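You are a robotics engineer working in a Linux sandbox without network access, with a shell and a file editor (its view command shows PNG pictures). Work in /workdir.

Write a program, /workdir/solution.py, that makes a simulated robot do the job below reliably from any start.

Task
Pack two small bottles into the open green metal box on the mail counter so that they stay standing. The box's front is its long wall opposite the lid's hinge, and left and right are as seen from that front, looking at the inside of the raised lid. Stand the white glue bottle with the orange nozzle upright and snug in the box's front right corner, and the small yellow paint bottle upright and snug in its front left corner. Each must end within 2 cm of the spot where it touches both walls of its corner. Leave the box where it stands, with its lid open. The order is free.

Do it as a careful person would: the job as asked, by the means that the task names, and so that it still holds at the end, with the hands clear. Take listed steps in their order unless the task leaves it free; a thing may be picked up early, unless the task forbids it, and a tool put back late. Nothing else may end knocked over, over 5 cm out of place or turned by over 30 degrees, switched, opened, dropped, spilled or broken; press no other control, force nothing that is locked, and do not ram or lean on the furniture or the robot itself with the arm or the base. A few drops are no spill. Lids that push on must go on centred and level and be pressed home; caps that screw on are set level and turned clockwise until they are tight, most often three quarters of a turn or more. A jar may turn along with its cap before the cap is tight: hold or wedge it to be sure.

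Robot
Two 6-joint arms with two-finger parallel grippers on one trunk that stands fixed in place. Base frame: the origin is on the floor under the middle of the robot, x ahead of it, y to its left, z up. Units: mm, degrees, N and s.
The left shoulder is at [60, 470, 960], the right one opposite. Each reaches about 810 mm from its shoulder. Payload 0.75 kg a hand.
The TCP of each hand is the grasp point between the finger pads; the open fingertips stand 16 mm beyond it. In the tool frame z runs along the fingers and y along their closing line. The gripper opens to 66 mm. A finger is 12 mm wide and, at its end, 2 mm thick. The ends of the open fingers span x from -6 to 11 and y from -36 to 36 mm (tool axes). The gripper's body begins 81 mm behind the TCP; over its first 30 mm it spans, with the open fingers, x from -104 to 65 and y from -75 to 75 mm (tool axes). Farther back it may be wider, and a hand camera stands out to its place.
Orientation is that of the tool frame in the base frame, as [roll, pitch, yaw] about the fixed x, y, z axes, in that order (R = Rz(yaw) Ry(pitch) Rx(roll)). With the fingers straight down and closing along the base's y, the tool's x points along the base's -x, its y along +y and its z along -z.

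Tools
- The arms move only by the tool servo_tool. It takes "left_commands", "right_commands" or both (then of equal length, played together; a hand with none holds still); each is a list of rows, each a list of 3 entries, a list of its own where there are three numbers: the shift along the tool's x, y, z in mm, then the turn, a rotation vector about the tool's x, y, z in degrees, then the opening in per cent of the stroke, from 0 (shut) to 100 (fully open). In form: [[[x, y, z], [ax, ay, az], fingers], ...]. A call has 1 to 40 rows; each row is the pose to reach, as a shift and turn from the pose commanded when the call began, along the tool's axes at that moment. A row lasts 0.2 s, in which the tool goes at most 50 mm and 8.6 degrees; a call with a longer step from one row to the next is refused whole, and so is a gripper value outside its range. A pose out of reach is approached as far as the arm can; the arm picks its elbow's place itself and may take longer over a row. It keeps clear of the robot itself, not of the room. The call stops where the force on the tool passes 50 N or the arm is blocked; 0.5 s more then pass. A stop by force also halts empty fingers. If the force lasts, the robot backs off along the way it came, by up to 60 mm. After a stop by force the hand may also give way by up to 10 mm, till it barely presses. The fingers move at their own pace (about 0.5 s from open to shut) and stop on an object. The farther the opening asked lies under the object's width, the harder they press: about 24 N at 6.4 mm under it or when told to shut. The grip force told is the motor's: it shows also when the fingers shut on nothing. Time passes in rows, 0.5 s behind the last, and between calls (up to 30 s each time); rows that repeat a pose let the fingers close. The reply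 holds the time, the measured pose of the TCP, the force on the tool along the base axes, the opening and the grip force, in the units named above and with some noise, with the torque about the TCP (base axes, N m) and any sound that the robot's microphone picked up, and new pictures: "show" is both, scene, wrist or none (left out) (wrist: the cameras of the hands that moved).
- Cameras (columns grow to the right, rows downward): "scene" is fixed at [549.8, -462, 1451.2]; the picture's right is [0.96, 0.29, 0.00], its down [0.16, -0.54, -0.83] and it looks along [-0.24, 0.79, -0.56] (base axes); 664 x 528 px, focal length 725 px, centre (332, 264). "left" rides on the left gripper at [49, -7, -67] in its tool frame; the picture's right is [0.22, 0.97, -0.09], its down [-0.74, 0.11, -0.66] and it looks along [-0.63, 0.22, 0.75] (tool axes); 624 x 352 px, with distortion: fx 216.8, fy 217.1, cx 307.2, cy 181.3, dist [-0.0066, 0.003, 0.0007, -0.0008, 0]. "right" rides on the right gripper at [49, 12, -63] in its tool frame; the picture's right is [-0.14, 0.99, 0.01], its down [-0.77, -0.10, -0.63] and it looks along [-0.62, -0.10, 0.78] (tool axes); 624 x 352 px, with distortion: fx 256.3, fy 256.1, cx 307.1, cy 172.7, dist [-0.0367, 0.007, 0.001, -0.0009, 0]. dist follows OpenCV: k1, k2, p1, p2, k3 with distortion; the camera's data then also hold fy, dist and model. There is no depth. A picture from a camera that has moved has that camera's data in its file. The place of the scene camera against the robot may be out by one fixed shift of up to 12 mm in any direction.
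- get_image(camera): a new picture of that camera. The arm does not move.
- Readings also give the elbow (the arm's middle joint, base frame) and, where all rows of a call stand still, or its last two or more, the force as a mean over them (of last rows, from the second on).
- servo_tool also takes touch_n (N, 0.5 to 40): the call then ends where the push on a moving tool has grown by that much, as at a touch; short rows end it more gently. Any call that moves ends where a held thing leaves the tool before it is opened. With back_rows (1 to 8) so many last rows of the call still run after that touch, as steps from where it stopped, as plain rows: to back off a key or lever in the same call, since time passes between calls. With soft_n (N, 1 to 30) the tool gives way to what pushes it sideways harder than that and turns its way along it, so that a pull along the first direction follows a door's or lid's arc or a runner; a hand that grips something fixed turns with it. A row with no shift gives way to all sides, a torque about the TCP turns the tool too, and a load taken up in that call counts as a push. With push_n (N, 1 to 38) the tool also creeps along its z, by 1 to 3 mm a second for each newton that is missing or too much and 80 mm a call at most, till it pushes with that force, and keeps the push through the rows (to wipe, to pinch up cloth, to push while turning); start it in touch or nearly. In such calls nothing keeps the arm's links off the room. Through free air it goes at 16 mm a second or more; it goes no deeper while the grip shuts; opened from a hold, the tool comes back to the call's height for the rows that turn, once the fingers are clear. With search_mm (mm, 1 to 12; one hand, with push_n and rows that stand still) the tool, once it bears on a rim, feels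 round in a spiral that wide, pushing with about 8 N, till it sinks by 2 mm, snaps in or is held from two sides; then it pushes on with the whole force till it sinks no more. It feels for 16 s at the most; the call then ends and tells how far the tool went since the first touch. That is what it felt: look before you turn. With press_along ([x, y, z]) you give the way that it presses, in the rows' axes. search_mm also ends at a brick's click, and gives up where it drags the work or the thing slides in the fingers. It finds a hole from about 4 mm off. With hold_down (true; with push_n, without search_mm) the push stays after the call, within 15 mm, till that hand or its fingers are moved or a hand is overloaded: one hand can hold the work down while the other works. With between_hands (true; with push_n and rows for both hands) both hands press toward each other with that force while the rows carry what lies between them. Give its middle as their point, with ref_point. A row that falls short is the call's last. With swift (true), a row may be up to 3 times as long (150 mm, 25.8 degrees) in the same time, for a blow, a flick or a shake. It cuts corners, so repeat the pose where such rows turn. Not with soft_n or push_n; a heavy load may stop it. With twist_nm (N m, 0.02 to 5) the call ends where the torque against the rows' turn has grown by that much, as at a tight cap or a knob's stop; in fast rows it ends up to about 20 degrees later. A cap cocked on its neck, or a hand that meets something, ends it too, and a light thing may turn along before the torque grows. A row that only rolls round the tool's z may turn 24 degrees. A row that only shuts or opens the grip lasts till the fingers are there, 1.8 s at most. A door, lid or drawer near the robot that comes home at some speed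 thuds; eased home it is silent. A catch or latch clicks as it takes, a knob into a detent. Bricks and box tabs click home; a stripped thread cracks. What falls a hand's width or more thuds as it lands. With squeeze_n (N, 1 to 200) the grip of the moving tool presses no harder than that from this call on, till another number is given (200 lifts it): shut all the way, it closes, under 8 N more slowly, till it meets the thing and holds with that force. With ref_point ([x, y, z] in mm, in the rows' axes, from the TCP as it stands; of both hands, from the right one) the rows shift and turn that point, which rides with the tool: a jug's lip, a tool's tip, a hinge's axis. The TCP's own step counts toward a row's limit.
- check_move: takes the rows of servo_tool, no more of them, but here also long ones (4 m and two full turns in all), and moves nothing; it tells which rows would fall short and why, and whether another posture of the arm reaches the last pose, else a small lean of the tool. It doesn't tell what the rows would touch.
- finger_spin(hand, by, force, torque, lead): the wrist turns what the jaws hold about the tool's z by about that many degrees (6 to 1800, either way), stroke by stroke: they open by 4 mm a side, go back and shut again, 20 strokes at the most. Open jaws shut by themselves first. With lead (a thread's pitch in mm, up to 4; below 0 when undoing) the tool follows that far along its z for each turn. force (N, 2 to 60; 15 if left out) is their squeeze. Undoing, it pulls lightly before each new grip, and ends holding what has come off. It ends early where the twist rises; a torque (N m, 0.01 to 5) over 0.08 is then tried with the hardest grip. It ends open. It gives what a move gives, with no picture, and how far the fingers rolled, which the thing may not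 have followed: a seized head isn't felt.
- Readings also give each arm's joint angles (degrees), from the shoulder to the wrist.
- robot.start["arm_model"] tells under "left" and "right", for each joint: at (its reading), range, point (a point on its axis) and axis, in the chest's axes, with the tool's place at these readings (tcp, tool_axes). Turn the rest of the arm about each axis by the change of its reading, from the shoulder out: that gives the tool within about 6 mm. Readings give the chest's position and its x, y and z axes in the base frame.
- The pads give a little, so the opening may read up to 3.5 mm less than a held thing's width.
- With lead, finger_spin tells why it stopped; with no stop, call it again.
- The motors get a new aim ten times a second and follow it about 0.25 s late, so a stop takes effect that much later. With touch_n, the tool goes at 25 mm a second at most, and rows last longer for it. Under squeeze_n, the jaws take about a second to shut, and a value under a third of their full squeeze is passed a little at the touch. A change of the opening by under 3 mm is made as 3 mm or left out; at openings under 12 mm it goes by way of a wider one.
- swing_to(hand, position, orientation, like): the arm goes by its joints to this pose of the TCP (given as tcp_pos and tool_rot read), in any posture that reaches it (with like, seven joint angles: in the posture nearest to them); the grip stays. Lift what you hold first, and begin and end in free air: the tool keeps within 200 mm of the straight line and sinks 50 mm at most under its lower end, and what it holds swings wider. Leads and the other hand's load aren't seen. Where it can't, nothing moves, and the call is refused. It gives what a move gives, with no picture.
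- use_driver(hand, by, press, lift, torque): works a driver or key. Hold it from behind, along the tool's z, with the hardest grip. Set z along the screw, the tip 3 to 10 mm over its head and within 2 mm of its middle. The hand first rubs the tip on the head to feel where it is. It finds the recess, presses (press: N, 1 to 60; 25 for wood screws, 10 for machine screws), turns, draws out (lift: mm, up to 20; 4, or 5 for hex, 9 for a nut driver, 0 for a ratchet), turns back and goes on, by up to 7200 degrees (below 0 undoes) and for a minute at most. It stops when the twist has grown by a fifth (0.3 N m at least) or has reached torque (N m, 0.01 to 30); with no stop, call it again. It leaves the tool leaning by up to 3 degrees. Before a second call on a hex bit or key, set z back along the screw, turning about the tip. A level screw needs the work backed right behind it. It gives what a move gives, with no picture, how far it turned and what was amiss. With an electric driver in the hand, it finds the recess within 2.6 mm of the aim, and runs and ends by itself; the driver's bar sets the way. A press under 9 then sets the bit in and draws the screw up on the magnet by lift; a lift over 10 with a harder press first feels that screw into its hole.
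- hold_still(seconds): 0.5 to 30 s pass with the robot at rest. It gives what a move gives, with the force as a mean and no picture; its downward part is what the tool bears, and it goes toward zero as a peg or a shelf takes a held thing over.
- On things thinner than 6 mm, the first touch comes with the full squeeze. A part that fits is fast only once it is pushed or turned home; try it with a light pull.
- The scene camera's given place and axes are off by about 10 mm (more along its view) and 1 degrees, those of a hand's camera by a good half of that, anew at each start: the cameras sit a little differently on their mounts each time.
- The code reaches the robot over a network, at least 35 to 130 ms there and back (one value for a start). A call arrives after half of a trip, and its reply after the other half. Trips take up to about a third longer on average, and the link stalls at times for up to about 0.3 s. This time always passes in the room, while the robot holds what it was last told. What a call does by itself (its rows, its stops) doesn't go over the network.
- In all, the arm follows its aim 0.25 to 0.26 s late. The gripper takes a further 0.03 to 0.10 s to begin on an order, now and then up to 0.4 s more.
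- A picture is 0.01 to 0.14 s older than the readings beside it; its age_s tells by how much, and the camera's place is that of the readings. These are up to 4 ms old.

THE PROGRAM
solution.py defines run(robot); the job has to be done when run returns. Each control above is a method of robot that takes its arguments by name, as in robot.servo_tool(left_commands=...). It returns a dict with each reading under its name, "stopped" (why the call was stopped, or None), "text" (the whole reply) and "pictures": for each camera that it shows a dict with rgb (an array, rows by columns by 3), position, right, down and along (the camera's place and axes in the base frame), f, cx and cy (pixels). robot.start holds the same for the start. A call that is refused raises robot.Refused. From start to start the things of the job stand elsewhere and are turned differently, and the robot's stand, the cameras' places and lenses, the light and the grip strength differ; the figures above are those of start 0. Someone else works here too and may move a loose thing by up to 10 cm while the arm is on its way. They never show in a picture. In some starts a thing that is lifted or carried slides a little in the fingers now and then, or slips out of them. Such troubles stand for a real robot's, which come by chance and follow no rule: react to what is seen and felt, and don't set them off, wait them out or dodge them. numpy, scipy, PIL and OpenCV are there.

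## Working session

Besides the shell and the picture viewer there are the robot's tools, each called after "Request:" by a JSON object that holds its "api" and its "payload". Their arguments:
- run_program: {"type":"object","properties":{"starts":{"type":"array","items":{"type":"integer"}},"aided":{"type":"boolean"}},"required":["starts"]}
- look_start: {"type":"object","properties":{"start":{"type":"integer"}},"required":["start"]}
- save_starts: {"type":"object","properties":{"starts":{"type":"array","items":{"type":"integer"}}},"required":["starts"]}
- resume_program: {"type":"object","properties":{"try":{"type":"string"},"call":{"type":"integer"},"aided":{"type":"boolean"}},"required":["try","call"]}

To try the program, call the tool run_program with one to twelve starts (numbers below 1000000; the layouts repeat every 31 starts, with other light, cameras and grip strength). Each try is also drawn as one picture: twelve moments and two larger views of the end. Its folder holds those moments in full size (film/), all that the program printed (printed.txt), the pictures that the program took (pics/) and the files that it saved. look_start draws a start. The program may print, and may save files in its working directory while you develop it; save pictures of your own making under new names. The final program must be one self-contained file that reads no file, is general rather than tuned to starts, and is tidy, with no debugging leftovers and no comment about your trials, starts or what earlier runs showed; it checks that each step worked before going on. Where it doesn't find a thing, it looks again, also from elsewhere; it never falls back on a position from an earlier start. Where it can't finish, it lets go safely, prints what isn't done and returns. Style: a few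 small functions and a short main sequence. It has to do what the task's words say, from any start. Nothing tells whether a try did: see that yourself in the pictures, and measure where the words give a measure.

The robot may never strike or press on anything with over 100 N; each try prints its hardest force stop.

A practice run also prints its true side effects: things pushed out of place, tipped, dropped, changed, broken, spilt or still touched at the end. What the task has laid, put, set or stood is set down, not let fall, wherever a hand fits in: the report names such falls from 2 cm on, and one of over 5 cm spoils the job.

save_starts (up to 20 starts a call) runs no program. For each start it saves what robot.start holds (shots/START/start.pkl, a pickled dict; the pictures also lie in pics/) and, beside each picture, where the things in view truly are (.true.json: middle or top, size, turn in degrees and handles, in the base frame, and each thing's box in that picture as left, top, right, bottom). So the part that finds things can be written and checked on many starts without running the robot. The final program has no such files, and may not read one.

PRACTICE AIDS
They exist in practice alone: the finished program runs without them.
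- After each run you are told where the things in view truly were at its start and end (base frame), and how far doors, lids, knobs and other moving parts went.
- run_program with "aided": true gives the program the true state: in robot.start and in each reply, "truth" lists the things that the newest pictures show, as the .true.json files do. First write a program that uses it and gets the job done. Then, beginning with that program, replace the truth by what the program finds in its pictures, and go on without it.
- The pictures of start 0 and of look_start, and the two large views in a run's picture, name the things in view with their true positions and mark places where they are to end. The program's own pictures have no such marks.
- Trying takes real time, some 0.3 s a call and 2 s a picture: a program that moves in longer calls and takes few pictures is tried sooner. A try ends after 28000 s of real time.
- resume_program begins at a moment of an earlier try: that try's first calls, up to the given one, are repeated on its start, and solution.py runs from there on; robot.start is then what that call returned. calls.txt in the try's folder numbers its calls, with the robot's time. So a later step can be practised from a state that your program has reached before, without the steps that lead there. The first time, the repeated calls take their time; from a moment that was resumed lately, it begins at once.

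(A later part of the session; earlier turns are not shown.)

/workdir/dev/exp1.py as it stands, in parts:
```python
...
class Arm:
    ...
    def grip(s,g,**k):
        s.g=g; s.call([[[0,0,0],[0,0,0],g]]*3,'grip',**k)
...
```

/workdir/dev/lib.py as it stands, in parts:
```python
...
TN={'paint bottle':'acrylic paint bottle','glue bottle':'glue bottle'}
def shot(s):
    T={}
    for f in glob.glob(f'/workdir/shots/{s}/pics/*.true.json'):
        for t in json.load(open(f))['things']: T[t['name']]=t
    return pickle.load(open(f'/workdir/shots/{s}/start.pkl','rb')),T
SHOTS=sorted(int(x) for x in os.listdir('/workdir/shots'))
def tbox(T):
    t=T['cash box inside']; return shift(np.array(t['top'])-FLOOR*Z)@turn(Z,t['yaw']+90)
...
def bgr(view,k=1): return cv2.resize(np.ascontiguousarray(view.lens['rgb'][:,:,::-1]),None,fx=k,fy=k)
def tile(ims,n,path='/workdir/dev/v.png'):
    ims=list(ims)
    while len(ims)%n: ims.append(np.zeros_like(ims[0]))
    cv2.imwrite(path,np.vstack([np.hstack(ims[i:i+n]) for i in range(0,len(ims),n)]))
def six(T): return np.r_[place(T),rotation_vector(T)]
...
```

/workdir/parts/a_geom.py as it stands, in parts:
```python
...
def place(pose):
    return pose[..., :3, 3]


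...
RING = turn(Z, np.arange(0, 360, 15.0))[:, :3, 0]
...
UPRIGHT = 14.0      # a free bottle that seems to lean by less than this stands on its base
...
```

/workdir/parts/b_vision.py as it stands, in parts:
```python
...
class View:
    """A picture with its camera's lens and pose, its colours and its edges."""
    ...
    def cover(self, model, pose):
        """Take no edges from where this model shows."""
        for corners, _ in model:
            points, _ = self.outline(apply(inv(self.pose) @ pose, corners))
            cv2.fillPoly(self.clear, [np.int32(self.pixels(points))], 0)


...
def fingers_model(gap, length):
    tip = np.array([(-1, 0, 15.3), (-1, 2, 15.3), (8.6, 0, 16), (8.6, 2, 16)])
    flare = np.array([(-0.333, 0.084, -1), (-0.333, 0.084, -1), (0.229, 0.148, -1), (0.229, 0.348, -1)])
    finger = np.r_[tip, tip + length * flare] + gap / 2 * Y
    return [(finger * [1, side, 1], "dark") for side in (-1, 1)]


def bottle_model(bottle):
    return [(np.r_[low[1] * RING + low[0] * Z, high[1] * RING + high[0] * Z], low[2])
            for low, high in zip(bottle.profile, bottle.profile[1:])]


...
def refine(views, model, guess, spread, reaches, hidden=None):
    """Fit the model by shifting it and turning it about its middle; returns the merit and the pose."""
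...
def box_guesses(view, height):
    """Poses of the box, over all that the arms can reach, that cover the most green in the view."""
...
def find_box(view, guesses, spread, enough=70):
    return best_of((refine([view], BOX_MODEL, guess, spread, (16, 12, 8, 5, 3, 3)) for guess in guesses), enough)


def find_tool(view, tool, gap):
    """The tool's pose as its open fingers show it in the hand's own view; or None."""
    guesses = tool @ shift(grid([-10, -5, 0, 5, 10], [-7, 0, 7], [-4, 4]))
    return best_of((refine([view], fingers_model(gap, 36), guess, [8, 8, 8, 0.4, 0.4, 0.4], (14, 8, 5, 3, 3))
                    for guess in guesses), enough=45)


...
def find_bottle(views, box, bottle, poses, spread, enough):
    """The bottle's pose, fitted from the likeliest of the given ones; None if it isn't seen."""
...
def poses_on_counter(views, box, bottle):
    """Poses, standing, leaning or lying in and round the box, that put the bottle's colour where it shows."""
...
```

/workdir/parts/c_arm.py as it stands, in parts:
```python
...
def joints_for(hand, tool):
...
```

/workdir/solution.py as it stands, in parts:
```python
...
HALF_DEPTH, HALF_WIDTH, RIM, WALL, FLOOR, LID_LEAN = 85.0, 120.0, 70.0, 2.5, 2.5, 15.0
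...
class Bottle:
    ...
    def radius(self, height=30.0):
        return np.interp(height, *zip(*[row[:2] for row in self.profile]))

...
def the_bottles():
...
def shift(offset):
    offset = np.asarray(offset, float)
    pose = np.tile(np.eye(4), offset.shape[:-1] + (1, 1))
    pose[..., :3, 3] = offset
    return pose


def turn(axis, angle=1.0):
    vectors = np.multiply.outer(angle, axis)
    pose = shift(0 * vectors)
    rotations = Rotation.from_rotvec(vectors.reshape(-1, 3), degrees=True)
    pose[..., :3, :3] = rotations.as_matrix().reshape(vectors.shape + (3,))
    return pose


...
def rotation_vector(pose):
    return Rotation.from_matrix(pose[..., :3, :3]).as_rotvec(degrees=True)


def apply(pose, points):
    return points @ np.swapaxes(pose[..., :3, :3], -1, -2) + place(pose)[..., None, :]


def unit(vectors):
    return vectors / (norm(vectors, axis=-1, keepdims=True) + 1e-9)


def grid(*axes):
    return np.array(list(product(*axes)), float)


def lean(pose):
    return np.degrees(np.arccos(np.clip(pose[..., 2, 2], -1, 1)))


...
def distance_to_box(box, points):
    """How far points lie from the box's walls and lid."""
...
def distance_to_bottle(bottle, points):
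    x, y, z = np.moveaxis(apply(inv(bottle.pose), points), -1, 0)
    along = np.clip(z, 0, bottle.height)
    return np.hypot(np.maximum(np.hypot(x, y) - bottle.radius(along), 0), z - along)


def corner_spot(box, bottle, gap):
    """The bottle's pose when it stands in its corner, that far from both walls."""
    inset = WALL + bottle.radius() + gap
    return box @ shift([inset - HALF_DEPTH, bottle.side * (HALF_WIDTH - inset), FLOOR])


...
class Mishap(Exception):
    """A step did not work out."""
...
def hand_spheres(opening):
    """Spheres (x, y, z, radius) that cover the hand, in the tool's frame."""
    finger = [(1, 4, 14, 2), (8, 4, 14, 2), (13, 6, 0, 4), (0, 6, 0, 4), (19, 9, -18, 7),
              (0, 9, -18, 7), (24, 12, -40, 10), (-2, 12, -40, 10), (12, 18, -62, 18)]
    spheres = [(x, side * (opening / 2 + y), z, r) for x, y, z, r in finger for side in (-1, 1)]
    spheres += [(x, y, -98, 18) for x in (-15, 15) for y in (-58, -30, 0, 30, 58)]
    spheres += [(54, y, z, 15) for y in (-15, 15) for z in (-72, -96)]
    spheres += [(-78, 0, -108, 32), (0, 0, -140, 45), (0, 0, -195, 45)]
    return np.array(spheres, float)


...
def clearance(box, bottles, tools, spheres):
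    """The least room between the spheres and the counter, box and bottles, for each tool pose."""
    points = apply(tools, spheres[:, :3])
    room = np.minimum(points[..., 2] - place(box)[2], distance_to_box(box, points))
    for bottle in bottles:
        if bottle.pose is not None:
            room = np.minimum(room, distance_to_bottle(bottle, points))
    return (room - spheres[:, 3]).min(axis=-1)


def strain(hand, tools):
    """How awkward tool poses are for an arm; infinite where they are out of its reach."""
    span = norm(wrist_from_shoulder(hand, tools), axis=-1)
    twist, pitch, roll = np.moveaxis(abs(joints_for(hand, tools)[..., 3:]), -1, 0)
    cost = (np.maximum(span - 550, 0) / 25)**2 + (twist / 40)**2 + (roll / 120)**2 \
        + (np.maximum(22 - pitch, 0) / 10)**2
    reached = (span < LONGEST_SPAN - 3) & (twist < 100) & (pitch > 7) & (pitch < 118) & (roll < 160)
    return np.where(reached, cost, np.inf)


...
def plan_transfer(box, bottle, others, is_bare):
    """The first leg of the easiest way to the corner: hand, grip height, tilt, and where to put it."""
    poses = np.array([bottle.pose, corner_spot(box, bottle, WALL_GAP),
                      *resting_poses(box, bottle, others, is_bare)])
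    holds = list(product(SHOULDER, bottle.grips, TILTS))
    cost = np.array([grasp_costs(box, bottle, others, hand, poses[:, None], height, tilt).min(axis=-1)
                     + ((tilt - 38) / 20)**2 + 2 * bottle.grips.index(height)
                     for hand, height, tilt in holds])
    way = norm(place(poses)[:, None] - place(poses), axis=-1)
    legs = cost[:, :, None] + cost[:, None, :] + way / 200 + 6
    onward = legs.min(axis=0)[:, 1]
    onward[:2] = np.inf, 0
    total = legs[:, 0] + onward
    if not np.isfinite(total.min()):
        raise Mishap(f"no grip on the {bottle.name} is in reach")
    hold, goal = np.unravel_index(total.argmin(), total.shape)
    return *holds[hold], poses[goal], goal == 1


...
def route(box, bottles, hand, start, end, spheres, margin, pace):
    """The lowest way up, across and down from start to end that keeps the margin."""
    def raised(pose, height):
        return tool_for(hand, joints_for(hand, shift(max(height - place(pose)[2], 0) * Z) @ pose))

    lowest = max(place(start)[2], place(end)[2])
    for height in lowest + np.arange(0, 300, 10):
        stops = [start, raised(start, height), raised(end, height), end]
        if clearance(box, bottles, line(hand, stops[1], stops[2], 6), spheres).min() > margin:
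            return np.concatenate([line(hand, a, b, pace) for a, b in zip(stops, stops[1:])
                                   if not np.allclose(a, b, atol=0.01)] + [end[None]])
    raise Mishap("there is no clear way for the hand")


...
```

```bash
cd /workdir && cat > dev/z2.py <<'EOF'
from lib import *
import lib
S=[]
ob=best_of
def spy(results,enough):
    r=list(results); S.append(sorted([round(x[0]) for x in r])[::-1]); return ob(r,enough)
lib.best_of=spy
for d in sorted(glob.glob('runs/005*')):
    L=pickle.load(open(d+'/log.pkl','rb')); print(d[9:])
    for e in sorted(L,key=lambda e:e['hand']):
        h=e['hand']
        if e['tag'] in('survey',):
            v=View(e['pics'][h]); t=find_tool(v,e['tool'],e['gap']); nf=S[-1][0]; v.pose=e['tool']@inv(t)@v.pose; B=tbox(e['truth'])
            v.cover(fingers_model(e['gap'],70),e['tool'])
            box=find_box(v,box_guesses(v,860),[20,20,20,4,4,6])
            true=B@inv(box)@e['tool']; q=joints_for(h,e['tool'])
            print(' ',h[0],nf,*place(inv(e['tool'])@t).round(1),S[-1][:9:2],'dq',*(joints_for(h,true)-q).round(1),'tool',*six(inv(e['tool'])@true).round().astype(int))
im=bgr(v); im[v.clear<.5]//=2; im[v.clear<.5,2]+=60; cv2.imwrite('dev/v.png',im[::-1,::-1])
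EOF
time python3 dev/z2.py
```

```text
start1
  l 80 -1.7 0.7 -0.0 [234, 233, 232, 231, 229] dq -0.9 1.4 -2.6 2.4 2.1 2.2 tool -3 0 -3 -2 -1 2
  l 80 -1.6 0.4 -0.0 [249, 248, 247, 246, 243] dq -0.3 1.2 -2.3 2.0 1.8 3.2 tool -3 4 -3 -2 1 3
  l 84 -1.5 0.3 -0.2 [176, 171, 168, 165, 161] dq 0.4 0.2 -0.8 1.7 0.9 4.1 tool 5 7 -3 -1 1 4
start10
  l 78 -0.6 3.2 -0.5 [228, 226, 225, 223, 222] dq -0.4 1.5 -3.1 1.8 2.3 -1.6 tool -4 1 -4 -2 0 -2
  l 81 -0.4 3.1 0.1 [244, 243, 242, 242, 240] dq -0.7 0.5 -1.2 2.0 0.8 -1.9 tool -2 2 -2 -2 0 -1
  l 81 -0.5 3.3 0.0 [176, 173, 169, 164, 127] dq 0.7 1.3 -4.4 0.7 4.8 -1.0 tool 7 4 -13 0 2 -2
  r 77 -9.2 5.0 10.8 [219, 218, 218, 212, 203] dq 0.2 -0.2 -0.3 -1.4 0.9 -1.4 tool -4 -3 -4 1 -1 -2
  r 80 -9.3 5.0 11.3 [224, 222, 219, 218, 213] dq 0.6 -0.8 1.7 -2.0 -1.1 -0.5 tool 2 1 -1 1 0 -2
  r 74 -9.7 5.1 11.0 [195, 152, 42, 36, 28] dq 0.2 -1.6 1.8 -0.8 0.2 -1.3 tool 1 6 -6 0 1 -2
start13
  l 80 1.0 -1.6 -2.8 [219, 218, 216, 215, 213] dq 1.0 0.0 -0.9 -3.3 0.9 -2.7 tool 2 -2 -4 2 2 -4
  l 81 1.2 -1.2 -2.6 [276, 275, 275, 274, 273] dq 1.3 -0.6 0.0 -3.5 0.0 -2.5 tool 0 -2 -5 3 0 -4
  l 82 0.7 -1.5 -2.4 [166, 165, 164, 153, 130] dq 2.8 -5.2 8.3 -4.1 -5.4 1.0 tool 15 -1 -3 1 -4 -2
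  r 75 7.0 -0.7 -9.5 [214, 213, 211, 211, 210] dq -0.1 -0.7 0.5 -0.4 0.8 0.6 tool -1 -5 -4 1 0 1
  r 74 6.7 -0.6 -9.3 [248, 246, 245, 243, 240] dq 0.2 0.1 -0.7 -0.9 1.6 1.3 tool 2 -1 -3 1 1 1
  r 74 6.7 -0.4 -9.5 [220, 218, 136, 114, 107] dq 0.1 -0.2 -0.0 -1.1 1.1 1.2 tool 4 1 -2 0 1 1
start17
  l 78 -4.6 6.5 -0.0 [225, 224, 223, 222, 219] dq -1.2 -0.4 -0.3 1.3 -0.9 -4.0 tool -1 -5 -5 0 -2 -3
  l 79 -4.7 6.4 -0.2 [271, 269, 268, 267, 263] dq -0.6 -0.7 0.1 1.0 -1.1 -3.1 tool -2 -1 -5 -1 -2 -3
  l 83 -4.6 6.8 -0.1 [222, 216, 213, 206, 203] dq -0.6 -1.2 1.0 1.2 -1.7 -3.1 tool -1 -1 -4 -2 -1 -3
start21
  l 79 -2.4 -1.3 -1.7 [266, 265, 264, 263, 262] dq 0.9 -0.2 -0.3 -1.6 1.2 2.9 tool 1 5 -2 1 1 2
  l 79 -2.6 -1.0 -2.0 [314, 312, 311, 311, 310] dq 0.8 0.5 -1.5 -1.5 2.0 2.6 tool 1 2 -4 1 1 2
  l 77 -2.8 -1.1 -1.9 [206, 203, 202, 101, 88] dq 1.2 0.4 -1.1 -1.8 1.9 3.1 tool 3 2 -4 2 0 2
  r 80 3.7 3.3 8.1 [199, 197, 195, 188, 154] dq 1.4 0.0 -0.1 -4.3 0.2 5.5 tool -4 4 -6 2 -3 3
  r 81 3.8 2.9 8.0 [224, 223, 222, 219, 218] dq 1.9 -0.3 0.7 -4.8 -0.9 6.6 tool 0 6 0 3 -1 2
  r 76 3.8 2.8 7.6 [218, 216, 134, 115, 85] dq 0.9 0.2 -1.1 -3.2 1.4 5.0 tool 1 2 0 1 2 3
start25
  l 71 -7.0 1.7 3.4 [295, 294, 292, 289, 288] dq -0.1 0.7 -1.1 1.3 2.3 4.8 tool 1 5 0 -2 1 5
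  l 82 -7.2 2.0 3.5 [225, 222, 221, 220, 217] dq -0.3 1.0 -1.7 1.4 2.6 4.5 tool 3 3 0 -1 2 5
  l 79 -7.1 2.0 3.3 [214, 213, 209, 207, 204] dq 0.3 1.1 -1.5 0.7 2.3 5.4 tool 5 3 1 1 2 5
  r 74 -3.6 -6.0 5.3 [255, 253, 252, 252, 248] dq -0.1 -1.0 1.3 0.5 -1.1 0.9 tool 0 0 -3 -1 0 1
  r 76 -3.6 -6.1 5.3 [197, 195, 192, 184, 176] dq 0.2 -1.0 1.3 0.1 -1.1 1.6 tool 0 3 -4 0 -1 1
  r 74 -3.6 -5.9 5.3 [211, 54, 47, 29, 24] dq -0.2 -1.1 1.5 0.5 -0.8 0.7 tool 0 1 -4 0 -1 1
start34
  l 57 -1.2 -0.4 -2.9 [284, 283, 282, 280, 278] dq 0.9 -1.5 1.9 -3.1 -1.9 0.9 tool 3 -1 -2 3 1 0
  l 69 -1.6 -0.3 -3.8 [258, 256, 255, 253, 250] dq 1.1 -1.5 1.6 -3.4 -1.7 0.9 tool 1 -3 -5 3 -2 -1
  l 76 -1.3 -0.4 -3.5 [222, 85, 41, 37, 33] dq 1.9 -0.5 0.0 -4.1 -0.4 1.9 tool -2 2 -7 2 -3 0
  r 77 6.4 8.3 -2.1 [176, 173, 170, 166, 159] dq 0.4 0.0 0.3 -2.0 0.5 -3.2 tool 0 -3 0 2 -1 -5
  r 77 6.5 8.2 -2.4 [204, 203, 202, 199, 197] dq 0.7 0.2 -0.3 -2.2 0.8 -2.6 tool 2 0 0 2 1 -4
  r 74 6.3 8.2 -1.8 [208, 204, 201, 121, 95] dq -0.1 1.0 -2.8 -1.6 3.0 -2.7 tool 1 -2 -3 0 2 -4
start4
  l 77 3.4 3.4 10.1 [263, 262, 260, 259, 259] dq 0.8 -0.5 -0.2 -2.1 0.7 0.3 tool 2 2 -4 1 1 -1
  l 78 3.3 3.7 10.0 [280, 278, 277, 277, 276] dq 0.7 -0.3 -0.3 -1.8 0.5 -0.2 tool 1 -1 -5 2 0 -1
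  l 81 3.3 3.3 10.0 [175, 171, 79, 44, 42] dq 1.4 -0.5 0.1 -2.4 0.0 0.7 tool 1 2 -6 1 -2 -1
  r 79 6.4 3.4 -1.2 [252, 251, 250, 248, 246] dq -0.5 -0.6 0.7 1.0 -0.1 -5.9 tool 1 -3 -1 0 1 -5
  r 84 6.8 3.6 -1.2 [164, 161, 155, 147, 146] dq -0.6 -0.4 0.2 1.2 0.5 -5.9 tool 1 -2 -3 -1 0 -5
  r 84 6.7 3.5 -0.9 [197, 181, 108, 88, 83] dq -0.9 1.2 -3.8 1.0 4.1 -4.6 tool -2 -2 -9 -2 0 -5
real	0m39.102s
user	0m37.021s
sys	0m2.222s
```

View /workdir/dev/v.png

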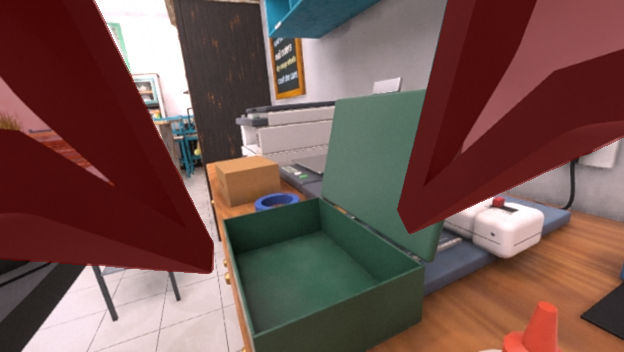

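```bash
cd /workdir && cat > parts/c_arm.py <<'EOF'
# ---------------------------------------------------------------- arms

SHOULDER = {"left": np.array([60.0, 470, 960]), "right": np.array([60.0, -470, 960])}
UPPER_ARM, FOREARM, HAND_LENGTH, LONGEST_SPAN = 305.9, 300.0, 199.7, 597.0
STROKE = 66.0
PLAY = np.array([0.08, 1.0, 0.45, 0.0, 0.1, 0.0])   # how far friction lets each joint trail


def wrist_from_shoulder(hand, tool):
    return place(tool) - HAND_LENGTH * tool[..., :3, 2] - SHOULDER[hand]


def joints_for(hand, tool):
    wrist = wrist_from_shoulder(hand, tool)
    span = np.clip(norm(wrist, axis=-1), 100, UPPER_ARM + FOREARM - 1)
    pan = np.degrees(np.arctan2(wrist[..., 1], wrist[..., 0]))
    rise = np.degrees(np.arcsin(unit(wrist)[..., 2])
                      + np.arccos((UPPER_ARM**2 + span**2 - FOREARM**2) / (2 * UPPER_ARM * span)))
    bend = np.degrees(np.arccos((span**2 - UPPER_ARM**2 - FOREARM**2) / (2 * UPPER_ARM * FOREARM)))
    rest = turn(Y, rise - bend) @ turn(Z, -pan) @ tool @ turn(Y, -90)
    twist, pitch, roll = np.degrees([np.arctan2(rest[..., 1, 0], -rest[..., 2, 0]),
                                     np.arccos(np.clip(rest[..., 0, 0], -1, 1)),
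                                     np.arctan2(rest[..., 0, 1], rest[..., 0, 2])])
    return np.stack([pan, -rise, bend, twist, pitch, roll], axis=-1)


def tool_for(hand, joints):
    pose = shift(SHOULDER[hand])
    for axis, length, angle in zip((Z, Y, Y, X, Y, X), (0, UPPER_ARM, FOREARM, 0, HAND_LENGTH, 0), joints.T):
        pose = pose @ turn(axis, angle) @ shift(length * X)
    return pose @ turn(Y, 90)


def pointing(heading, tilt):
    """The tool's turn with the fingers tilted from straight down toward that heading."""
    return turn(Z, heading) @ turn(Y, 180 - np.asarray(tilt))


def heading_to(hand, point):
    x, y, _ = point - SHOULDER[hand]
    return np.degrees(np.arctan2(y, x))


def line(hand, start, end, pace):
    """Tool poses along a straight line, easing in and out, at most pace apart."""
    first, last = joints_for(hand, start), joints_for(hand, end)
    angle = max(norm(last - first), norm(rotation_vector(inv(start) @ end)))
    count = int(1.6 * max(norm(place(end) - place(start)) / pace, angle / 6)) + 2
    share = (1 - np.cos(np.linspace(0, np.pi, count + 1)[1:, None])) / 2
    path = tool_for(hand, first + share * (last - first))
    path[:, :3, 3] = place(start) + share * (place(end) - place(start))
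    return path


class Arm:
    def __init__(self, robot, hand):
        self.robot, self.hand, self.reply = robot, hand, robot.start
        self.opening = STROKE
        self.lag = np.zeros(6)      # commanded less read joint angles
        self.offset = np.zeros(6)   # true less read joint angles
        self.mount = None           # where the camera truly sits on the tool

    def read(self, name):
        return self.reply[f"{self.hand}_{name}"]

    def joints(self):
        roll, pitch, yaw = self.read("tool_rot")
        return joints_for(self.hand, shift(self.read("tcp_pos")) @ turn(Z, yaw) @ turn(Y, pitch) @ turn(X, roll))

    def pose(self):
        return tool_for(self.hand, self.joints() + self.offset)

    def holds(self):
        return self.opening == 0 and self.read("finger_gap") > 3

    def command(self, aims):
        """Play rows of joint angles, and keep track of how far the joints trail them."""
        steps = inv(tool_for(self.hand, self.joints() + self.lag)) @ tool_for(self.hand, aims)
        rows = [[place(step).tolist(), rotation_vector(step).tolist(), 100 * self.opening / STROKE]
                for step in steps]
        try:
            self.reply = self.robot.servo_tool(**{f"{self.hand}_commands": rows})
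        except self.robot.Refused as refusal:
            raise Mishap(refusal) from refusal
        self.lag = aims[-1] - self.joints()
        if self.reply["stopped"]:
            self.lag = np.zeros(6)
            raise Mishap(self.reply["stopped"])

    def follow(self, path):
        """Go through tool poses, leading each joint by its play."""
        for first in range(0, len(path), 40):
            self.lag = np.clip(self.lag, -PLAY, PLAY)
            aims, before, lead = [], self.joints(), self.lag
            for wanted in joints_for(self.hand, path[first:first + 40]) - self.offset:
                lead = np.clip(lead + 15 * (wanted - before), -PLAY, PLAY)
                aims.append(wanted + lead)
                before = wanted
            self.command(np.array(aims))

    def step(self, goal, pace):
        """Go straight to the goal; returns by how much the tool misses it."""
        self.follow(line(self.hand, self.pose(), goal, pace))
        return place(self.pose()) - place(goal)

    def move(self, goal, pace=12.0, within=2.0):
        for _ in range(3):
            miss = norm(self.step(goal, pace))
            if miss > 25:
                raise Mishap(f"the {self.hand} hand does not get where it should")
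            if miss < within:
                break

    def set_fingers(self, opening):
        """Take the strain off the joints, then open or shut."""
        self.command(self.joints()[None])
        self.opening = min(opening, STROKE)
        self.command(np.tile(self.joints() + self.lag, (4, 1)))


EOF
cat > parts/d_plan.py <<'EOF'
# ---------------------------------------------------------------- planning

PAD = np.array([5.0, 0.0, 8.0])     # the middle of the finger pads in the tool's frame
TILTS = np.arange(30.0, 76.0, 5.0)
SPINS = turn(Z, np.arange(-180.0, 180.0, 7.5))
STAND_OFF = 80.0                    # how far before a grip the straight approach begins
LIFT = 100.0                        # how far a bottle rises to pass over the box's wall
WALL_GAP = 4.0


def hand_spheres(opening):
    """Spheres (x, y, z, radius) that cover the hand, in the tool's frame."""
    finger = [(1, 2, 14, 2), (8, 2, 14, 2), (11, 4, 0, 4), (-2, 4, 0, 4), (15, 8, -18, 7),
              (-5, 8, -18, 7), (20, 12, -40, 10), (-9, 12, -40, 10), (12, 18, -62, 18)]
    spheres = [(x, side * (opening / 2 + y), z, r) for x, y, z, r in finger for side in (-1, 1)]
    spheres += [(x, y, -98, 18) for x in (-15, 15) for y in (-58, -30, 0, 30, 58)]
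    spheres += [(54, y, z, 15) for y in (-15, 15) for z in (-72, -96)]
    spheres += [(-78, 0, -108, 32), (0, 0, -140, 45), (0, 0, -195, 45)]
    return np.array(spheres, float)


def loaded_spheres(bottle, hold):
    """Spheres that cover the hand and the bottle in it, in the tool's frame."""
    spheres = [(0, 0, z, bottle.radius(z)) for z in np.linspace(bottle.radius(), bottle.height - 12, 6)]
    spheres = np.array(spheres + [(x, y, 6, 7) for x, y, _ in (bottle.radius() - 6) * RING[::2]])
    return np.r_[np.c_[apply(inv(hold), spheres[:, :3]), spheres[:, 3]], hand_spheres(width_at(bottle, hold))]


def clearance(box, bottles, tools, spheres):
    """The least room between the spheres and the counter, box and bottles, for each tool pose."""
    points = apply(tools, spheres[:, :3])
    room = np.minimum(points[..., 2] - place(box)[2], distance_to_box(box, points))
    for bottle in bottles:
        room = np.minimum(room, distance_to_bottle(bottle, points))
    return (room - spheres[:, 3]).min(axis=-1)


def strain(hand, tools):
    """How awkward tool poses are for an arm; infinite where they are out of its reach."""
    span = norm(wrist_from_shoulder(hand, tools), axis=-1)
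    twist, pitch, roll = np.moveaxis(abs(joints_for(hand, tools)[..., 3:]), -1, 0)
    cost = (np.maximum(span - 560, 0) / 25)**2 + (twist / 40)**2 + (roll / 120)**2 \
        + (np.maximum(22 - pitch, 0) / 10)**2
    reached = (span < LONGEST_SPAN) & (twist < 100) & (pitch > 7) & (pitch < 118) & (roll < 165)
    return np.where(reached, cost, np.inf)


def hold_at(height, tilt):
    """A hold: the tool's pose in the bottle's frame, here pinching at that height, tilted against the axis."""
    return shift(height * Z) @ pointing(0, tilt) @ shift(-PAD)


def width_at(bottle, hold):
    return 2 * bottle.radius(place(hold @ shift(PAD))[2])


def opening_for(bottle, hold):
    return min(width_at(bottle, hold) + 24, STROKE)


def grasp_costs(job, hand, bottle, pose, hold):
    """For each spin of the hold round the bottle, how awkward and tight it is to get there and to lift."""
    tools = pose @ SPINS @ hold
    cost = np.full(tools.shape[:-2], np.inf)
    near = norm(wrist_from_shoulder(hand, tools), axis=-1) < LONGEST_SPAN
    cost[near] = (strain(hand, tools[near]) + strain(hand, shift(LIFT * Z) @ tools[near])) / 2
    reached = np.isfinite(cost)
    way_in = tools[reached][:, None] @ shift(np.outer([0, -10, -22, -40, -60, -STAND_OFF], Z))
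    room = clearance(job.box, job.others(bottle), way_in, hand_spheres(opening_for(bottle, hold))).min(axis=-1)
    cost[reached] += np.where(room > 0, (np.maximum(12 - room, 0) / 5)**2, np.inf)
    return cost


def best_grasp(job, bottle, pose, hold, stay=1.0):
    """The best tool pose that has the hold on the bottle in that pose; stay favours the hand's present turn."""
    tools = pose @ SPINS @ hold
    cost = grasp_costs(job, job.arm.hand, bottle, pose, hold)
    cost += stay * norm(rotation_vector(inv(job.arm.pose()) @ tools), axis=-1)
    if not np.isfinite(cost.min()):
        raise Mishap(f"there is no room or reach for the hand at the {bottle.name}")
    return tools[cost.argmin()]


def resting_spots(job, bottle, views):
    """Free spots, in the box and on the bare counter beside it, where a bottle can wait for a new grip."""
    beside = shift(grid([-35, 0, 35], -HALF_WIDTH - np.arange(55, 300, 35), [0]))
    patches = apply(job.box @ beside, np.r_[15 * RING, 35 * RING])
    bare = np.max([view.shows("wood", patches) for view in views], axis=0).mean(axis=1) > 0.85
    spots = np.r_[shift(grid([-35, 0], [-70, -35, 0, 40], [FLOOR])), beside[bare]]
    for other in job.others(bottle):
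        spots = spots[distance_to_bottle(other, place(job.box @ spots) + 20 * Z) > bottle.radius() + 25]
    return spots


def plan_transfer(job, bottle, views):
    """The first leg of the easiest way to the corner: the hand, its hold, and the spot to go to."""
    spots = np.r_[[corner_spot(bottle, WALL_GAP)], resting_spots(job, bottle, views)]
    poses = np.r_[job.box @ spots, [bottle.pose]]
    options = list(product(SHOULDER, bottle.grips, TILTS))
    cost = np.array([grasp_costs(job, hand, bottle, poses[:, None], hold_at(height, tilt)).min(axis=-1)
                     + ((tilt - 38) / 20)**2 + 2 * bottle.grips.index(height) for hand, height, tilt in options])
    legs = cost[:, :, None] + cost[:, None] + norm(place(poses)[:, None] - place(poses), axis=-1) / 200 + 8
    onward = np.r_[0, legs[:, 1:-1, 0].min(axis=0)]
    total = legs[:, -1, :-1] + onward
    if not np.isfinite(total.min()):
        raise Mishap(f"no grip on the {bottle.name} is in reach")
    option, spot = np.unravel_index(total.argmin(), total.shape)
    hand, height, tilt = options[option]
    return hand, hold_at(height, tilt), spots[spot]


def raised(hand, tool, height):
    """The tool's pose raised to that height, and drawn in if the arm is too short for that."""
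    tool = shift(max(height - place(tool)[2], 0) * Z) @ tool
    *out, up = wrist_from_shoulder(hand, tool)
    excess = max(norm(out) - np.sqrt(max(LONGEST_SPAN**2 - up**2, 1)), 0)
    return shift(-excess * unit(np.r_[out, 0])) @ tool


def route(job, goal, spheres, load=None):
    """The two upper corners of the lowest way up, across and down to the goal that keeps well clear."""
    hand, start = job.arm.hand, job.arm.pose()
    for height in max(place(start)[2], place(goal)[2]) + np.arange(0, 300, 5):
        corners = raised(hand, start, height), raised(hand, goal, height)
        if clearance(job.box, job.others(load), line(hand, *corners, pace=8), spheres).min() > 20:
            return corners
    raise Mishap("there is no clear way for the hand")


def viewpoint(hand, target):
    """A tool pose, above all that is on the counter, from which the hand's camera sees a point of it."""
    slopes = np.arange(25, 66, 2.0)
    distances = 300 / np.cos(np.radians(slopes))
    tools = shift(target) @ pointing(heading_to(hand, target), slopes) @ shift(np.outer(-distances, Z)) @ turn(Y, 20)
    return tools[(strain(hand, tools) + slopes / 10).argmin()]


EOF
cat > parts/e_main.py <<'EOF'
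# ---------------------------------------------------------------- looking

COUNTER_HEIGHT = 860.0  # where the search begins; the cameras measure the true height


class Job:
    """The robot, the arm that is at work, and what is known of the things."""

    def __init__(self, robot):
        self.robot = robot
        self.arms = {hand: Arm(robot, hand) for hand in SHOULDER}
        self.arm = None
        self.bottles = the_bottles()
        self.box = None
        self.scene_pose = None

    def others(self, bottle):
        return [other for other in self.bottles if other is not bottle and other.pose is not None]

    def view(self, camera):
        return View(self.robot.get_image(camera=camera)["pictures"][camera])


def scene_view(job):
    """A new view from the fixed camera, which also shows whether the box has been moved."""
    view = job.view("scene")
    view.pose = job.scene_pose
    in_place, _ = refine([view], BOX_MODEL, job.box, np.zeros(6), [3])
    guesses = [job.box, *box_guesses(view, place(job.box)[2])[:4]]
    moved = find_box(view, guesses, [20, 20, 0, 0, 0, 6], enough=1.2 * in_place + 50)
    if moved is not None:
        job.box = moved
    return view


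def hand_view(job, load=None):
    """A new view from the working hand; what it shows of the box tells where the hand truly is."""
    arm, view = job.arm, job.view(job.arm.hand)
    tool, joints = arm.pose(), arm.joints() + arm.offset
    view.pose = tool @ arm.mount
    view.cover(fingers_model(arm.read("finger_gap"), 70), tool)
    if load:
        view.cover(bottle_model(load), load.pose)

    def box_for(change):
        return tool @ inv(tool_for(arm.hand, joints + change)) @ job.box

    merit, change = fit([view], BOX_MODEL, box_for, [0.4, 0.5, 0.8, 0.8, 0.8, 0.8], (10, 7, 5, 3, 3))
    if merit > 45:
        arm.offset += change
    view.pose, view.clear[:] = arm.pose() @ arm.mount, 1
    return view


def inspect_box(job, targets):
    """Look at the box from above, finding the camera's seat on the way; returns the box as the hand sees it."""
    arm = job.arm
    for target in targets:
        go_high(arm, viewpoint(arm.hand, target))
        view, gap = job.view(arm.hand), arm.read("finger_gap")
        tool = find_tool(view, arm.pose(), gap)
        if tool is None:
            continue
        mount = inv(tool) @ view.pose
        view.cover(fingers_model(gap, 70), tool)
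        view.pose = arm.pose() @ mount
        box = find_box(view, box_guesses(view, target[2]), [20, 20, 20, 4, 4, 6], enough=110)
        if box is not None:
            arm.mount = mount
            return box
    raise Mishap(f"the {arm.hand} hand's camera does not find the box")


def align_arm(job, seen):
    """Work out the joints' errors from where the hand saw the box."""
    arm = job.arm
    arm.offset = joints_for(arm.hand, job.box @ inv(seen) @ arm.pose()) - arm.joints()


def round_about(point):
    return [point + step * Y for step in (0, -120, 120, -300, 300)]


def survey(job):
    """Measure the box: its turn by the fixed camera, its place by the left hand's camera."""
    for arm in job.arms.values():
        park(arm)
    for _ in range(3):
        scene = job.view("scene")
        from_afar = find_box(scene, box_guesses(scene, COUNTER_HEIGHT), [20, 20, 20, 1, 1, 6])
        if from_afar is not None:
            break
    else:
        raise Mishap("the fixed camera does not find the box")
    job.arm = job.arms["left"]
    seen = inspect_box(job, round_about(place(from_afar)))
    tool = job.arm.pose()
    job.box = shift(place(tool)) @ turn(rotation_vector(from_afar) * Z) @ shift(-place(inv(seen) @ tool))
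    job.scene_pose = job.box @ inv(from_afar) @ scene.pose
    align_arm(job, seen)


def settled(bottle, pose):
    """The pose of a free bottle, with a slight seeming lean taken out."""
    if lean(pose) > UPRIGHT:
        return pose
    return shift(place(pose @ shift(bottle.mark * Z)) - bottle.mark * Z)


def look_round(job):
    """Look for both bottles with the fixed camera and the working hand's; returns the views and those found."""
    views, found = [scene_view(job), hand_view(job)], []
    for bottle in job.bottles:
        poses = poses_on_counter(views, job.box, bottle)
        pose = find_bottle(views, job.box, bottle, poses, [10, 10, 1.5, 2, 2, 10], enough=0.45)
        if pose is not None:
            bottle.pose = settled(bottle, pose)
            found.append(bottle)
    return views, found


def locate(job, bottle, doubtful):
    """Find the bottle, if need be from above and from several places; returns the views that show it."""
    views, found = look_round(job)
    if bottle in found and lean(bottle.pose) < UPRIGHT and not doubtful:
        return views
    targets = round_about(place(job.box))[:4]
    if bottle.pose is not None:
        targets.insert(0, np.r_[place(bottle.pose @ shift(60 * Z))[:2], place(job.box)[2]])
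    for target in targets:
        use(job, "left" if target[1] > 0 else "right")
        go_high(job.arm, viewpoint(job.arm.hand, target))
        views, found = look_round(job)
        if bottle in found:
            return views
    raise Mishap(f"the {bottle.name} is nowhere to be seen")


def look_closely(job, bottle):
    """Measure the bottle before the fingers."""
    steps = np.arange(-20, 21, 4)
    poses = shift(grid(steps, steps, steps[3:-3])) @ bottle.pose
    pose = find_bottle([hand_view(job)], job.box, bottle, poses, [8, 8, 5, 3, 3, 6], enough=0.35)
    if pose is None:
        raise Mishap(f"the {bottle.name} is not where it was")
    bottle.pose = settled(bottle, pose)


def check_hold(job, bottle, hold):
    """Measure how the bottle sits in the fingers, in which it may have slid or swung."""
    arm = job.arm
    if not arm.holds():
        raise Mishap(f"the {bottle.name} has left the fingers")
    bottle.pose = arm.pose() @ inv(hold)
    view = hand_view(job, load=bottle)
    slides = shift(PAD + grid(np.arange(-15, 22, 3), [0], np.arange(-15, 22, 3)))
    swings = turn(Y, np.arange(-90, 91, 10.0)) @ shift(-PAD)
    poses = arm.pose() @ (slides[:, None] @ swings).reshape(-1, 4, 4) @ inv(hold)
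    pose = find_bottle([view], job.box, bottle, poses, [5, 5, 5, 4, 4, 4], enough=0.35)
    return hold if pose is None else inv(pose) @ arm.pose()


# ---------------------------------------------------------------- handling

def go_high(arm, goal):
    """Go to a pose above the things: first straight up, then across."""
    arm.step(raised(arm.hand, arm.pose(), place(goal)[2]), pace=30)
    arm.opening = STROKE
    arm.step(goal, pace=35)


def park(arm):
    point = SHOULDER[arm.hand] * [1, 1.15, 1] + [200, 0, 180]
    if norm(place(arm.pose()) - point) > 30:
        go_high(arm, shift(point) @ pointing(heading_to(arm.hand, point), 5))


def use(job, hand):
    """Put that arm to work, with the other out of its way."""
    if job.arm.hand != hand:
        park(job.arm)
        job.arm = job.arms[hand]
    if job.arm.mount is None:
        align_arm(job, inspect_box(job, round_about(place(job.box))))


def cross_to(job, goal, spheres, pace, load=None):
    """Rise and go across till the tool is above the goal."""
    for corner in route(job, goal, spheres, load):
        job.arm.move(corner, pace, within=6)


def pick_up(job, bottle, hold):
    """Guide the fingers round the bottle by sight, pinch and lift it; returns the hold that they got."""
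    arm = job.arm
    arm.opening = opening_for(bottle, hold)
    before = best_grasp(job, bottle, bottle.pose, hold, stay=0) @ shift(-STAND_OFF * Z)
    cross_to(job, before, hand_spheres(arm.opening), pace=30)
    arm.move(before, pace=20, within=8)
    for back in (30, 0, 0):
        look_closely(job, bottle)
        goal = best_grasp(job, bottle, bottle.pose, hold) @ shift(-back * Z)
        if norm(place(goal) - place(arm.pose())) > 2:
            arm.move(goal, within=4 if back else 1.5)
    arm.set_fingers(0)
    if abs(arm.read("finger_gap") - width_at(bottle, hold)) > 4.5:
        raise Mishap(f"the fingers do not sit well on the {bottle.name}")
    in_tool = inv(arm.pose()) @ bottle.pose
    hold = inv(shift(-place(in_tool @ hold) * Y) @ in_tool)
    arm.move(raised(arm.hand, arm.pose(), place(arm.pose())[2] + 20 + lean(bottle.pose)), within=8)
    return check_hold(job, bottle, hold)


def carry(job, bottle, hold, spot):
    """Bring the held bottle to just above the spot, coming down well clear of the box's walls."""
    room = np.array([HALF_DEPTH, HALF_WIDTH, np.inf]) - WALL - bottle.radius() - 18
    inside = (abs(place(spot)) < room + 20).all()
    entry = shift(inside * (np.clip(place(spot), -room, room) - place(spot))) @ spot

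    def over(where, height, stay=1.0):
        return shift(height * Z + place(job.box @ where) - place(job.box @ spot)) \
            @ best_grasp(job, bottle, job.box @ spot, hold, stay)

    for stay in (0, 1):
        cross_to(job, over(entry, 20, stay), loaded_spheres(bottle, hold), pace=18, load=bottle)
        scene_view(job)
        hold = check_hold(job, bottle, hold)
    job.arm.move(over(entry, 14), within=5)
    hold = check_hold(job, bottle, hold)
    job.arm.move(over(spot, 7), pace=6)


def let_go(arm):
    """Lower what the hand holds till it is borne, open the fingers and back away."""
    for _ in range(20):
        if not arm.holds() or arm.step(shift(-12 * Z) @ arm.pose(), pace=4)[2] > 4:
            break
    arm.set_fingers(max(arm.read("finger_gap"), 20) + 24)
    arm.step(arm.pose() @ shift(-STAND_OFF * Z), pace=14)


def transfer(job, bottle, views):
    """Take the bottle to its corner, or to a spot from which the other hand or another hold can."""
    hand, hold, spot = plan_transfer(job, bottle, views)
    use(job, hand)
    try:
        carry(job, bottle, pick_up(job, bottle, hold), spot)
    finally:
        if job.arm.opening == 0:
            let_go(job.arm)


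# ---------------------------------------------------------------- the job

def corner_miss(job, bottle):
    """How far the bottle stands from where it touches both walls; infinite if it doesn't stand."""
    if bottle.pose is None or lean(bottle.pose) > UPRIGHT:
        return np.inf
    return norm((place(bottle.pose) - place(job.box @ corner_spot(bottle, 0)))[:2])


def pack(job, bottle):
    """Move the bottle till the cameras show it snug in its corner."""
    doubtful = False
    for _ in range(8):
        try:
            views = locate(job, bottle, doubtful)
            if corner_miss(job, bottle) < 14:
                return True
            transfer(job, bottle, views)
            doubtful = False
        except Mishap as mishap:
            print(f"{bottle.name}: {mishap}")
            doubtful = True
    return False


def run(robot):
    job = Job(robot)
    survey(job)
    for bottle in job.bottles:
        if not pack(job, bottle):
            print(f"Not done: the {bottle.name} does not stand in its corner.")
    park(job.arm)
EOF
cat > dev/spy.py <<'EOF'


# ---- dev logging
import pickle, traceback, time
_L=[]; _T={}; _out=[]; _S=[]; _state={}
def _p(*a): _out.append(f"{_state.get('clock',0):6.1f} c{_state.get('n',0)} "+' '.join(str(x) for x in a))
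def _r(v,d=0): return '['+' '.join(f'{x:.{d}f}' for x in np.ravel(v))+']'
class _Spy:
    def __init__(s,r): s.r=r; s.start=r.start; s.Refused=r.Refused; s.note(r.start)
    def note(s,x):
        _state['seen']=[t['name'] for t in x.get('truth',[])]
        for t in x.get('truth',[]): _T[t['name']]=t
        if 'clock' in x: _state['clock']=x['clock']
    def __getattr__(s,n):
        def f(**k):
            _state['n']=_state.get('n',0)+1
            x=getattr(s.r,n)(**k); s.note(x)
            if x.get('stopped'): _p('STOP',x['stopped'])
            for l in x['text'].split('\n'):
                if 'sound' in l.lower() or 'heard' in l.lower(): _p('SOUND',l[:120])
            return x
        return f
_TN={'paint bottle':'acrylic paint bottle','glue bottle':'glue bottle'}
def _wrap(name,after):
    f=globals()[name]
    def g(*a,**k):
        try: r=f(*a,**k)
        except Mishap as m:
            if not getattr(m,'told',0): _p('MISHAP in',name,m); m.told=1
            raise
        after(r,*a,**k); return r
    globals()[name]=g
_bo=best_of
def best_of(results,enough):
    r=list(results); _S.append(max([x[0] for x in r],default=0)); return _bo(r,enough)
def _pic(v):
    if not hasattr(v,'kept'): v.kept={**v.lens,'rgb':cv2.imencode('.png',v.lens['rgb'])[1]}
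    return v.kept
def _fb(r,views,box,b,poses,spread,enough):
    _L.append(dict(n=_state['n'],views=[(_pic(v),v.pose) for v in views],box=box,name=b.name,pose=r,before=b.pose,spread=spread,score=_S[-1],truth=dict(_T),tool=_state['job'].arm.pose(),gap=_state['job'].arm.read('finger_gap')))
    if r is None: return _p('   see',b.name[:5],'NONE',f'{_S[-1]:.2f}',len(views))
    e=''
    if _TN[b.name] in _T and 'cash box inside' in _T:
        t=_T['cash box inside']; B=shift(np.array(t['top'])-FLOOR*Z)@turn(Z,t['yaw']+90)
        e='err'+_r(place(B@inv(box)@r@shift(b.height/2*Z))-_T[_TN[b.name]]['centre'])+f"tilt{_T[_TN[b.name]]['tilt']}"
    _p('   see',b.name[:5],_r(place(inv(box)@r)),f'L{lean(r):.0f} {_S[-1]:.2f}',len(views),e)
_wrap('find_bottle',_fb)
def _hs(h): return f'pad{_r(place(h@shift(PAD)))} tilt{180-lean(h):.0f}'
_wrap('plan_transfer',lambda r,job,b,*a:_p('PLAN',b.name,r[0],_hs(r[1]),'to',_r(place(r[2])),f'L{lean(r[2]):.0f}'))
_wrap('check_hold',lambda r,job,*a:_p('  hold',_hs(r),'gap',job.arm.read('finger_gap'),'off',_r(job.arm.offset,1)))
_wrap('align_arm',lambda r,job,*a:_p('align',job.arm.hand,_r(job.arm.offset,1),'box',_r(place(job.box)),_r(rotation_vector(job.box)[2:],1),f'n{_S[-1]:.0f} fingers{_S[-2]:.0f}'))
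_wrap('corner_miss',lambda r,job,b:_p('miss',b.name,f'{r:.1f}'))
for _n in ('pick_up','carry','locate','look_closely','survey','best_grasp','route'): _wrap(_n,lambda *a,**k:0)
_sv=scene_view
def scene_view(job):
    b=job.box; v=_sv(job)
    if job.box is not b: _p('BOX MOVED',_r(place(inv(b)@job.box)))
    return v
_st=Arm.step
def _step(s,goal,pace):
    m=_st(s,goal,pace)
    if pace<5 or norm(m)>8: _p('    step',pace,_r(m),'F',_r(s.read('contact_force')))
    return m
Arm.step=_step
_sf=Arm.set_fingers
def _set(s,o): _sf(s,o); _p('  fingers',round(o),'gap',s.read('finger_gap'),'at',_r(place(inv(_state['job'].box)@s.pose()@shift(PAD))),'q',_r(s.joints()))
Arm.set_fingers=_set
_ji=Job.__init__
def _init(s,r): _ji(s,r); _state['job']=s
Job.__init__=_init
_run=run
def run(robot):
    try: _run(_Spy(robot))
    except Exception: _p(traceback.format_exc()); print('EXC',traceback.format_exc()[-300:])
    _p('end cpu',round(time.process_time()))
    open('out.txt','w').write('\n'.join(_out)+'\n'); pickle.dump(_L,open('log.pkl','wb'))
EOF
cat > build.sh <<'EOF'
#!/bin/bash
# build.sh [dev]
cd /workdir; cat parts/*.py > solution.py
for f in "$@"; do cat dev/$f.py >> solution.py; done
python3 -m py_compile solution.py && wc -l solution.py
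EOF
chmod +x build.sh; ./build.sh spy
cat > dev/t_plan.py <<'EOF'
from lib import *
class R: start={}
class V:
    def shows(s,c,p): return np.ones(p.shape[:-1])
for s in SHOTS:
    d,T=shot(s)
    if not T or (s>30 and s!=46): continue
    job=Job(R); job.box=tbox(T); print(s,place(job.box).round(),end=' ')
    if any(TN[b.name] not in T for b in job.bottles): print(); continue
    for b in job.bottles: b.pose=shift(np.array(T[TN[b.name]]['centre'])-b.height/2*Z)
    for b in job.bottles:
        for k in range(3):
            t0=time.time()
            try: h,hold,spot=plan_transfer(job,b,[V()])
            except Mishap: print('FAIL',end=' '); break
            c=[grasp_costs(job,h,b,p,hold) for p in (b.pose,job.box@spot)]; q=[joints_for(h,(p@SPINS@hold)[k.argmin()]) for p,k in zip((b.pose,job.box@spot),c)]
            print(f'| {b.name[0]}{h[0]} h{place(hold@shift(PAD))[2]:.0f} t{180-lean(hold):.0f} c{c[0].min():.1f},{c[1].min():.1f} tw{q[0][3]:.0f},{q[1][3]:.0f}',end=' '); b.pose=job.box@spot
            if corner_miss(job,b)<10: break
            print(place(spot)[:2].astype(int),end='')
    print()
print(time.time()-t0)
EOF
python3 dev/t_plan.py
```

```text
995 solution.py
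0 [516. 300. 856.] | pl h90 t40 c0.4,0.1 tw3,-10 | gl h108 t45 c0.0,0.1 tw1,6 
1 [547. 221. 864.] | pl h90 t65 c1.1,3.0 tw-9,-54 | gl h108 t45 c1.0,0.0 tw4,-2 
2 [540. 233. 850.] | pl h90 t60 c0.9,2.6 tw-12,-49 | gl h108 t50 c1.0,0.6 tw-4,-2 
3 [602. 134. 862.] | pr h90 t45 c0.0,0.0 tw-5,6 [ -35 -175]| pl h90 t50 c0.8,0.7 tw3,18 | gr h108 t55 c0.3,0.8 tw8,-5 
4 [586.  86. 866.] | pr h90 t50 c0.4,0.5 tw-1,1 [-35 -70]| pl h90 t45 c0.4,0.0 tw-4,5 | gr h108 t50 c0.0,0.1 tw-1,1 
5 [539. 235. 852.] | pl h90 t60 c1.2,2.6 tw-12,-48 | gl h108 t50 c0.6,0.6 tw5,13 
6 [565. 244. 868.] | pl h90 t55 c1.0,2.4 tw7,-48 | gl h108 t45 c0.7,0.0 tw2,3 
7 [608. 151. 864.] | pr h90 t45 c0.0,0.6 tw-1,4 [ -35 -175]| pl h90 t55 c0.5,2.6 tw-5,-56 | gr h108 t60 c0.3,1.0 tw13,-10 
8 [552. 235. 860.] | pl h90 t60 c0.9,2.7 tw4,-50 | gl h108 t50 c0.7,0.3 tw2,-8 
9 [573.  47. 850.] | pr h90 t65 c3.4,1.5 tw-67,-20 | gr h108 t45 c0.1,0.0 tw1,0 
10 [561. 231. 856.] | pr h90 t50 c0.0,0.2 tw2,8 [ -35 -210]| pl h90 t40 c0.5,0.0 tw3,1 | gl h108 t65 c1.1,3.4 tw15,66 
12 [534.  95. 852.] | pr h90 t45 c0.1,0.1 tw-2,6 [-35 -70]| pl h90 t40 c0.0,0.0 tw-2,-9 | gr h108 t40 c0.0,0.2 tw-4,4 
13 [569. 177. 864.] | pr h90 t40 c0.0,0.0 tw-6,5 [ -35 -280]| pl h90 t60 c0.9,2.9 tw11,-55 | gl h108 t55 c1.0,0.8 tw-2,-4 
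14 [515. 250. 860.] | pl h90 t60 c2.9,2.6 tw32,-48 | gl h108 t45 c0.2,0.0 tw-3,-5 
16 [603. 139. 850.] | pr h90 t45 c0.0,0.0 tw-2,-3 [ -35 -175]| pl h90 t50 c0.7,1.0 tw6,-17 | gr h108 t55 c0.3,0.8 tw9,0 
17 [576. 285. 864.] | pl h90 t50 c1.1,1.6 tw-1,-45 | gl h108 t55 c0.5,1.6 tw3,45 
18 [549. 231. 858.] | pl h90 t55 c0.6,2.4 tw7,-45 | gl h108 t50 c0.6,0.4 tw5,10 
19 [533. 186. 866.] | pl h90 t70 c2.3,3.2 tw44,-58 | gl h108 t50 c0.9,0.2 tw-3,-6 
20 [556. 179. 862.] | pr h90 t45 c0.0,0.1 tw3,-3 [ -35 -175]| pl h90 t40 c0.4,0.0 tw-1,1 | gr h108 t55 c0.2,1.1 tw-8,-1 
21 [621. 128. 852.] | pr h90 t65 c3.4,1.5 tw-67,38 [-35 -70]| pl h90 t45 c0.0,0.1 tw2,9 | gr h108 t55 c0.1,1.0 tw9,-1 
22 [581. 243. 860.] | pl h90 t60 c0.8,2.8 tw4,-53 | gl h108 t60 c0.6,3.0 tw9,63 
23 [584. 225. 854.] | pr h90 t50 c0.1,0.5 tw6,-7 [ -35 -210]| pl h90 t45 c0.4,0.4 tw1,-5 | gl h108 t65 c1.0,3.5 tw9,-67 
24 [548. 207. 852.] | pl h90 t65 c1.5,3.0 tw25,-55 | gl h108 t45 c0.8,0.0 tw-3,8 
25 [625. 105. 858.] | pr h90 t60 c2.1,1.0 tw-59,5 [-35 -70]| pl h90 t50 c0.5,0.5 tw2,-6 | gr h108 t55 c1.0,0.8 tw1,5 
27 [596. 214. 856.] | pl h90 t65 c1.8,3.2 tw41,-60 | gl h108 t50 c0.8,0.2 tw7,9 
28 [622.  93. 854.] | pr h90 t55 c1.6,0.8 tw40,7 [-35 -70]| pl h90 t45 c0.7,0.0 tw-5,-1 | gr h108 t50 c0.1,0.8 tw-4,5 
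29 [594. 189. 858.] | pr h90 t50 c0.2,0.3 tw-14,-6 [ -35 -175]| pl h90 t45 c0.2,0.2 tw4,10 | gr h108 t65 c2.6,1.3 tw74,-4 
30 [581. 137. 858.] | pr h90 t40 c0.0,0.1 tw-6,5 [ -35 -175]| pl h90 t45 c0.9,0.2 tw5,-8 | gr h108 t50 c0.0,1.0 tw2,-4 
46 [557. 122. 852.] | pr h90 t50 c1.1,0.5 tw0,-0 [-35 -70]| pl h90 t40 c0.0,0.0 tw0,8 | gr h108 t50 c0.0,0.1 tw-10,-0 
0.2528669834136963
```

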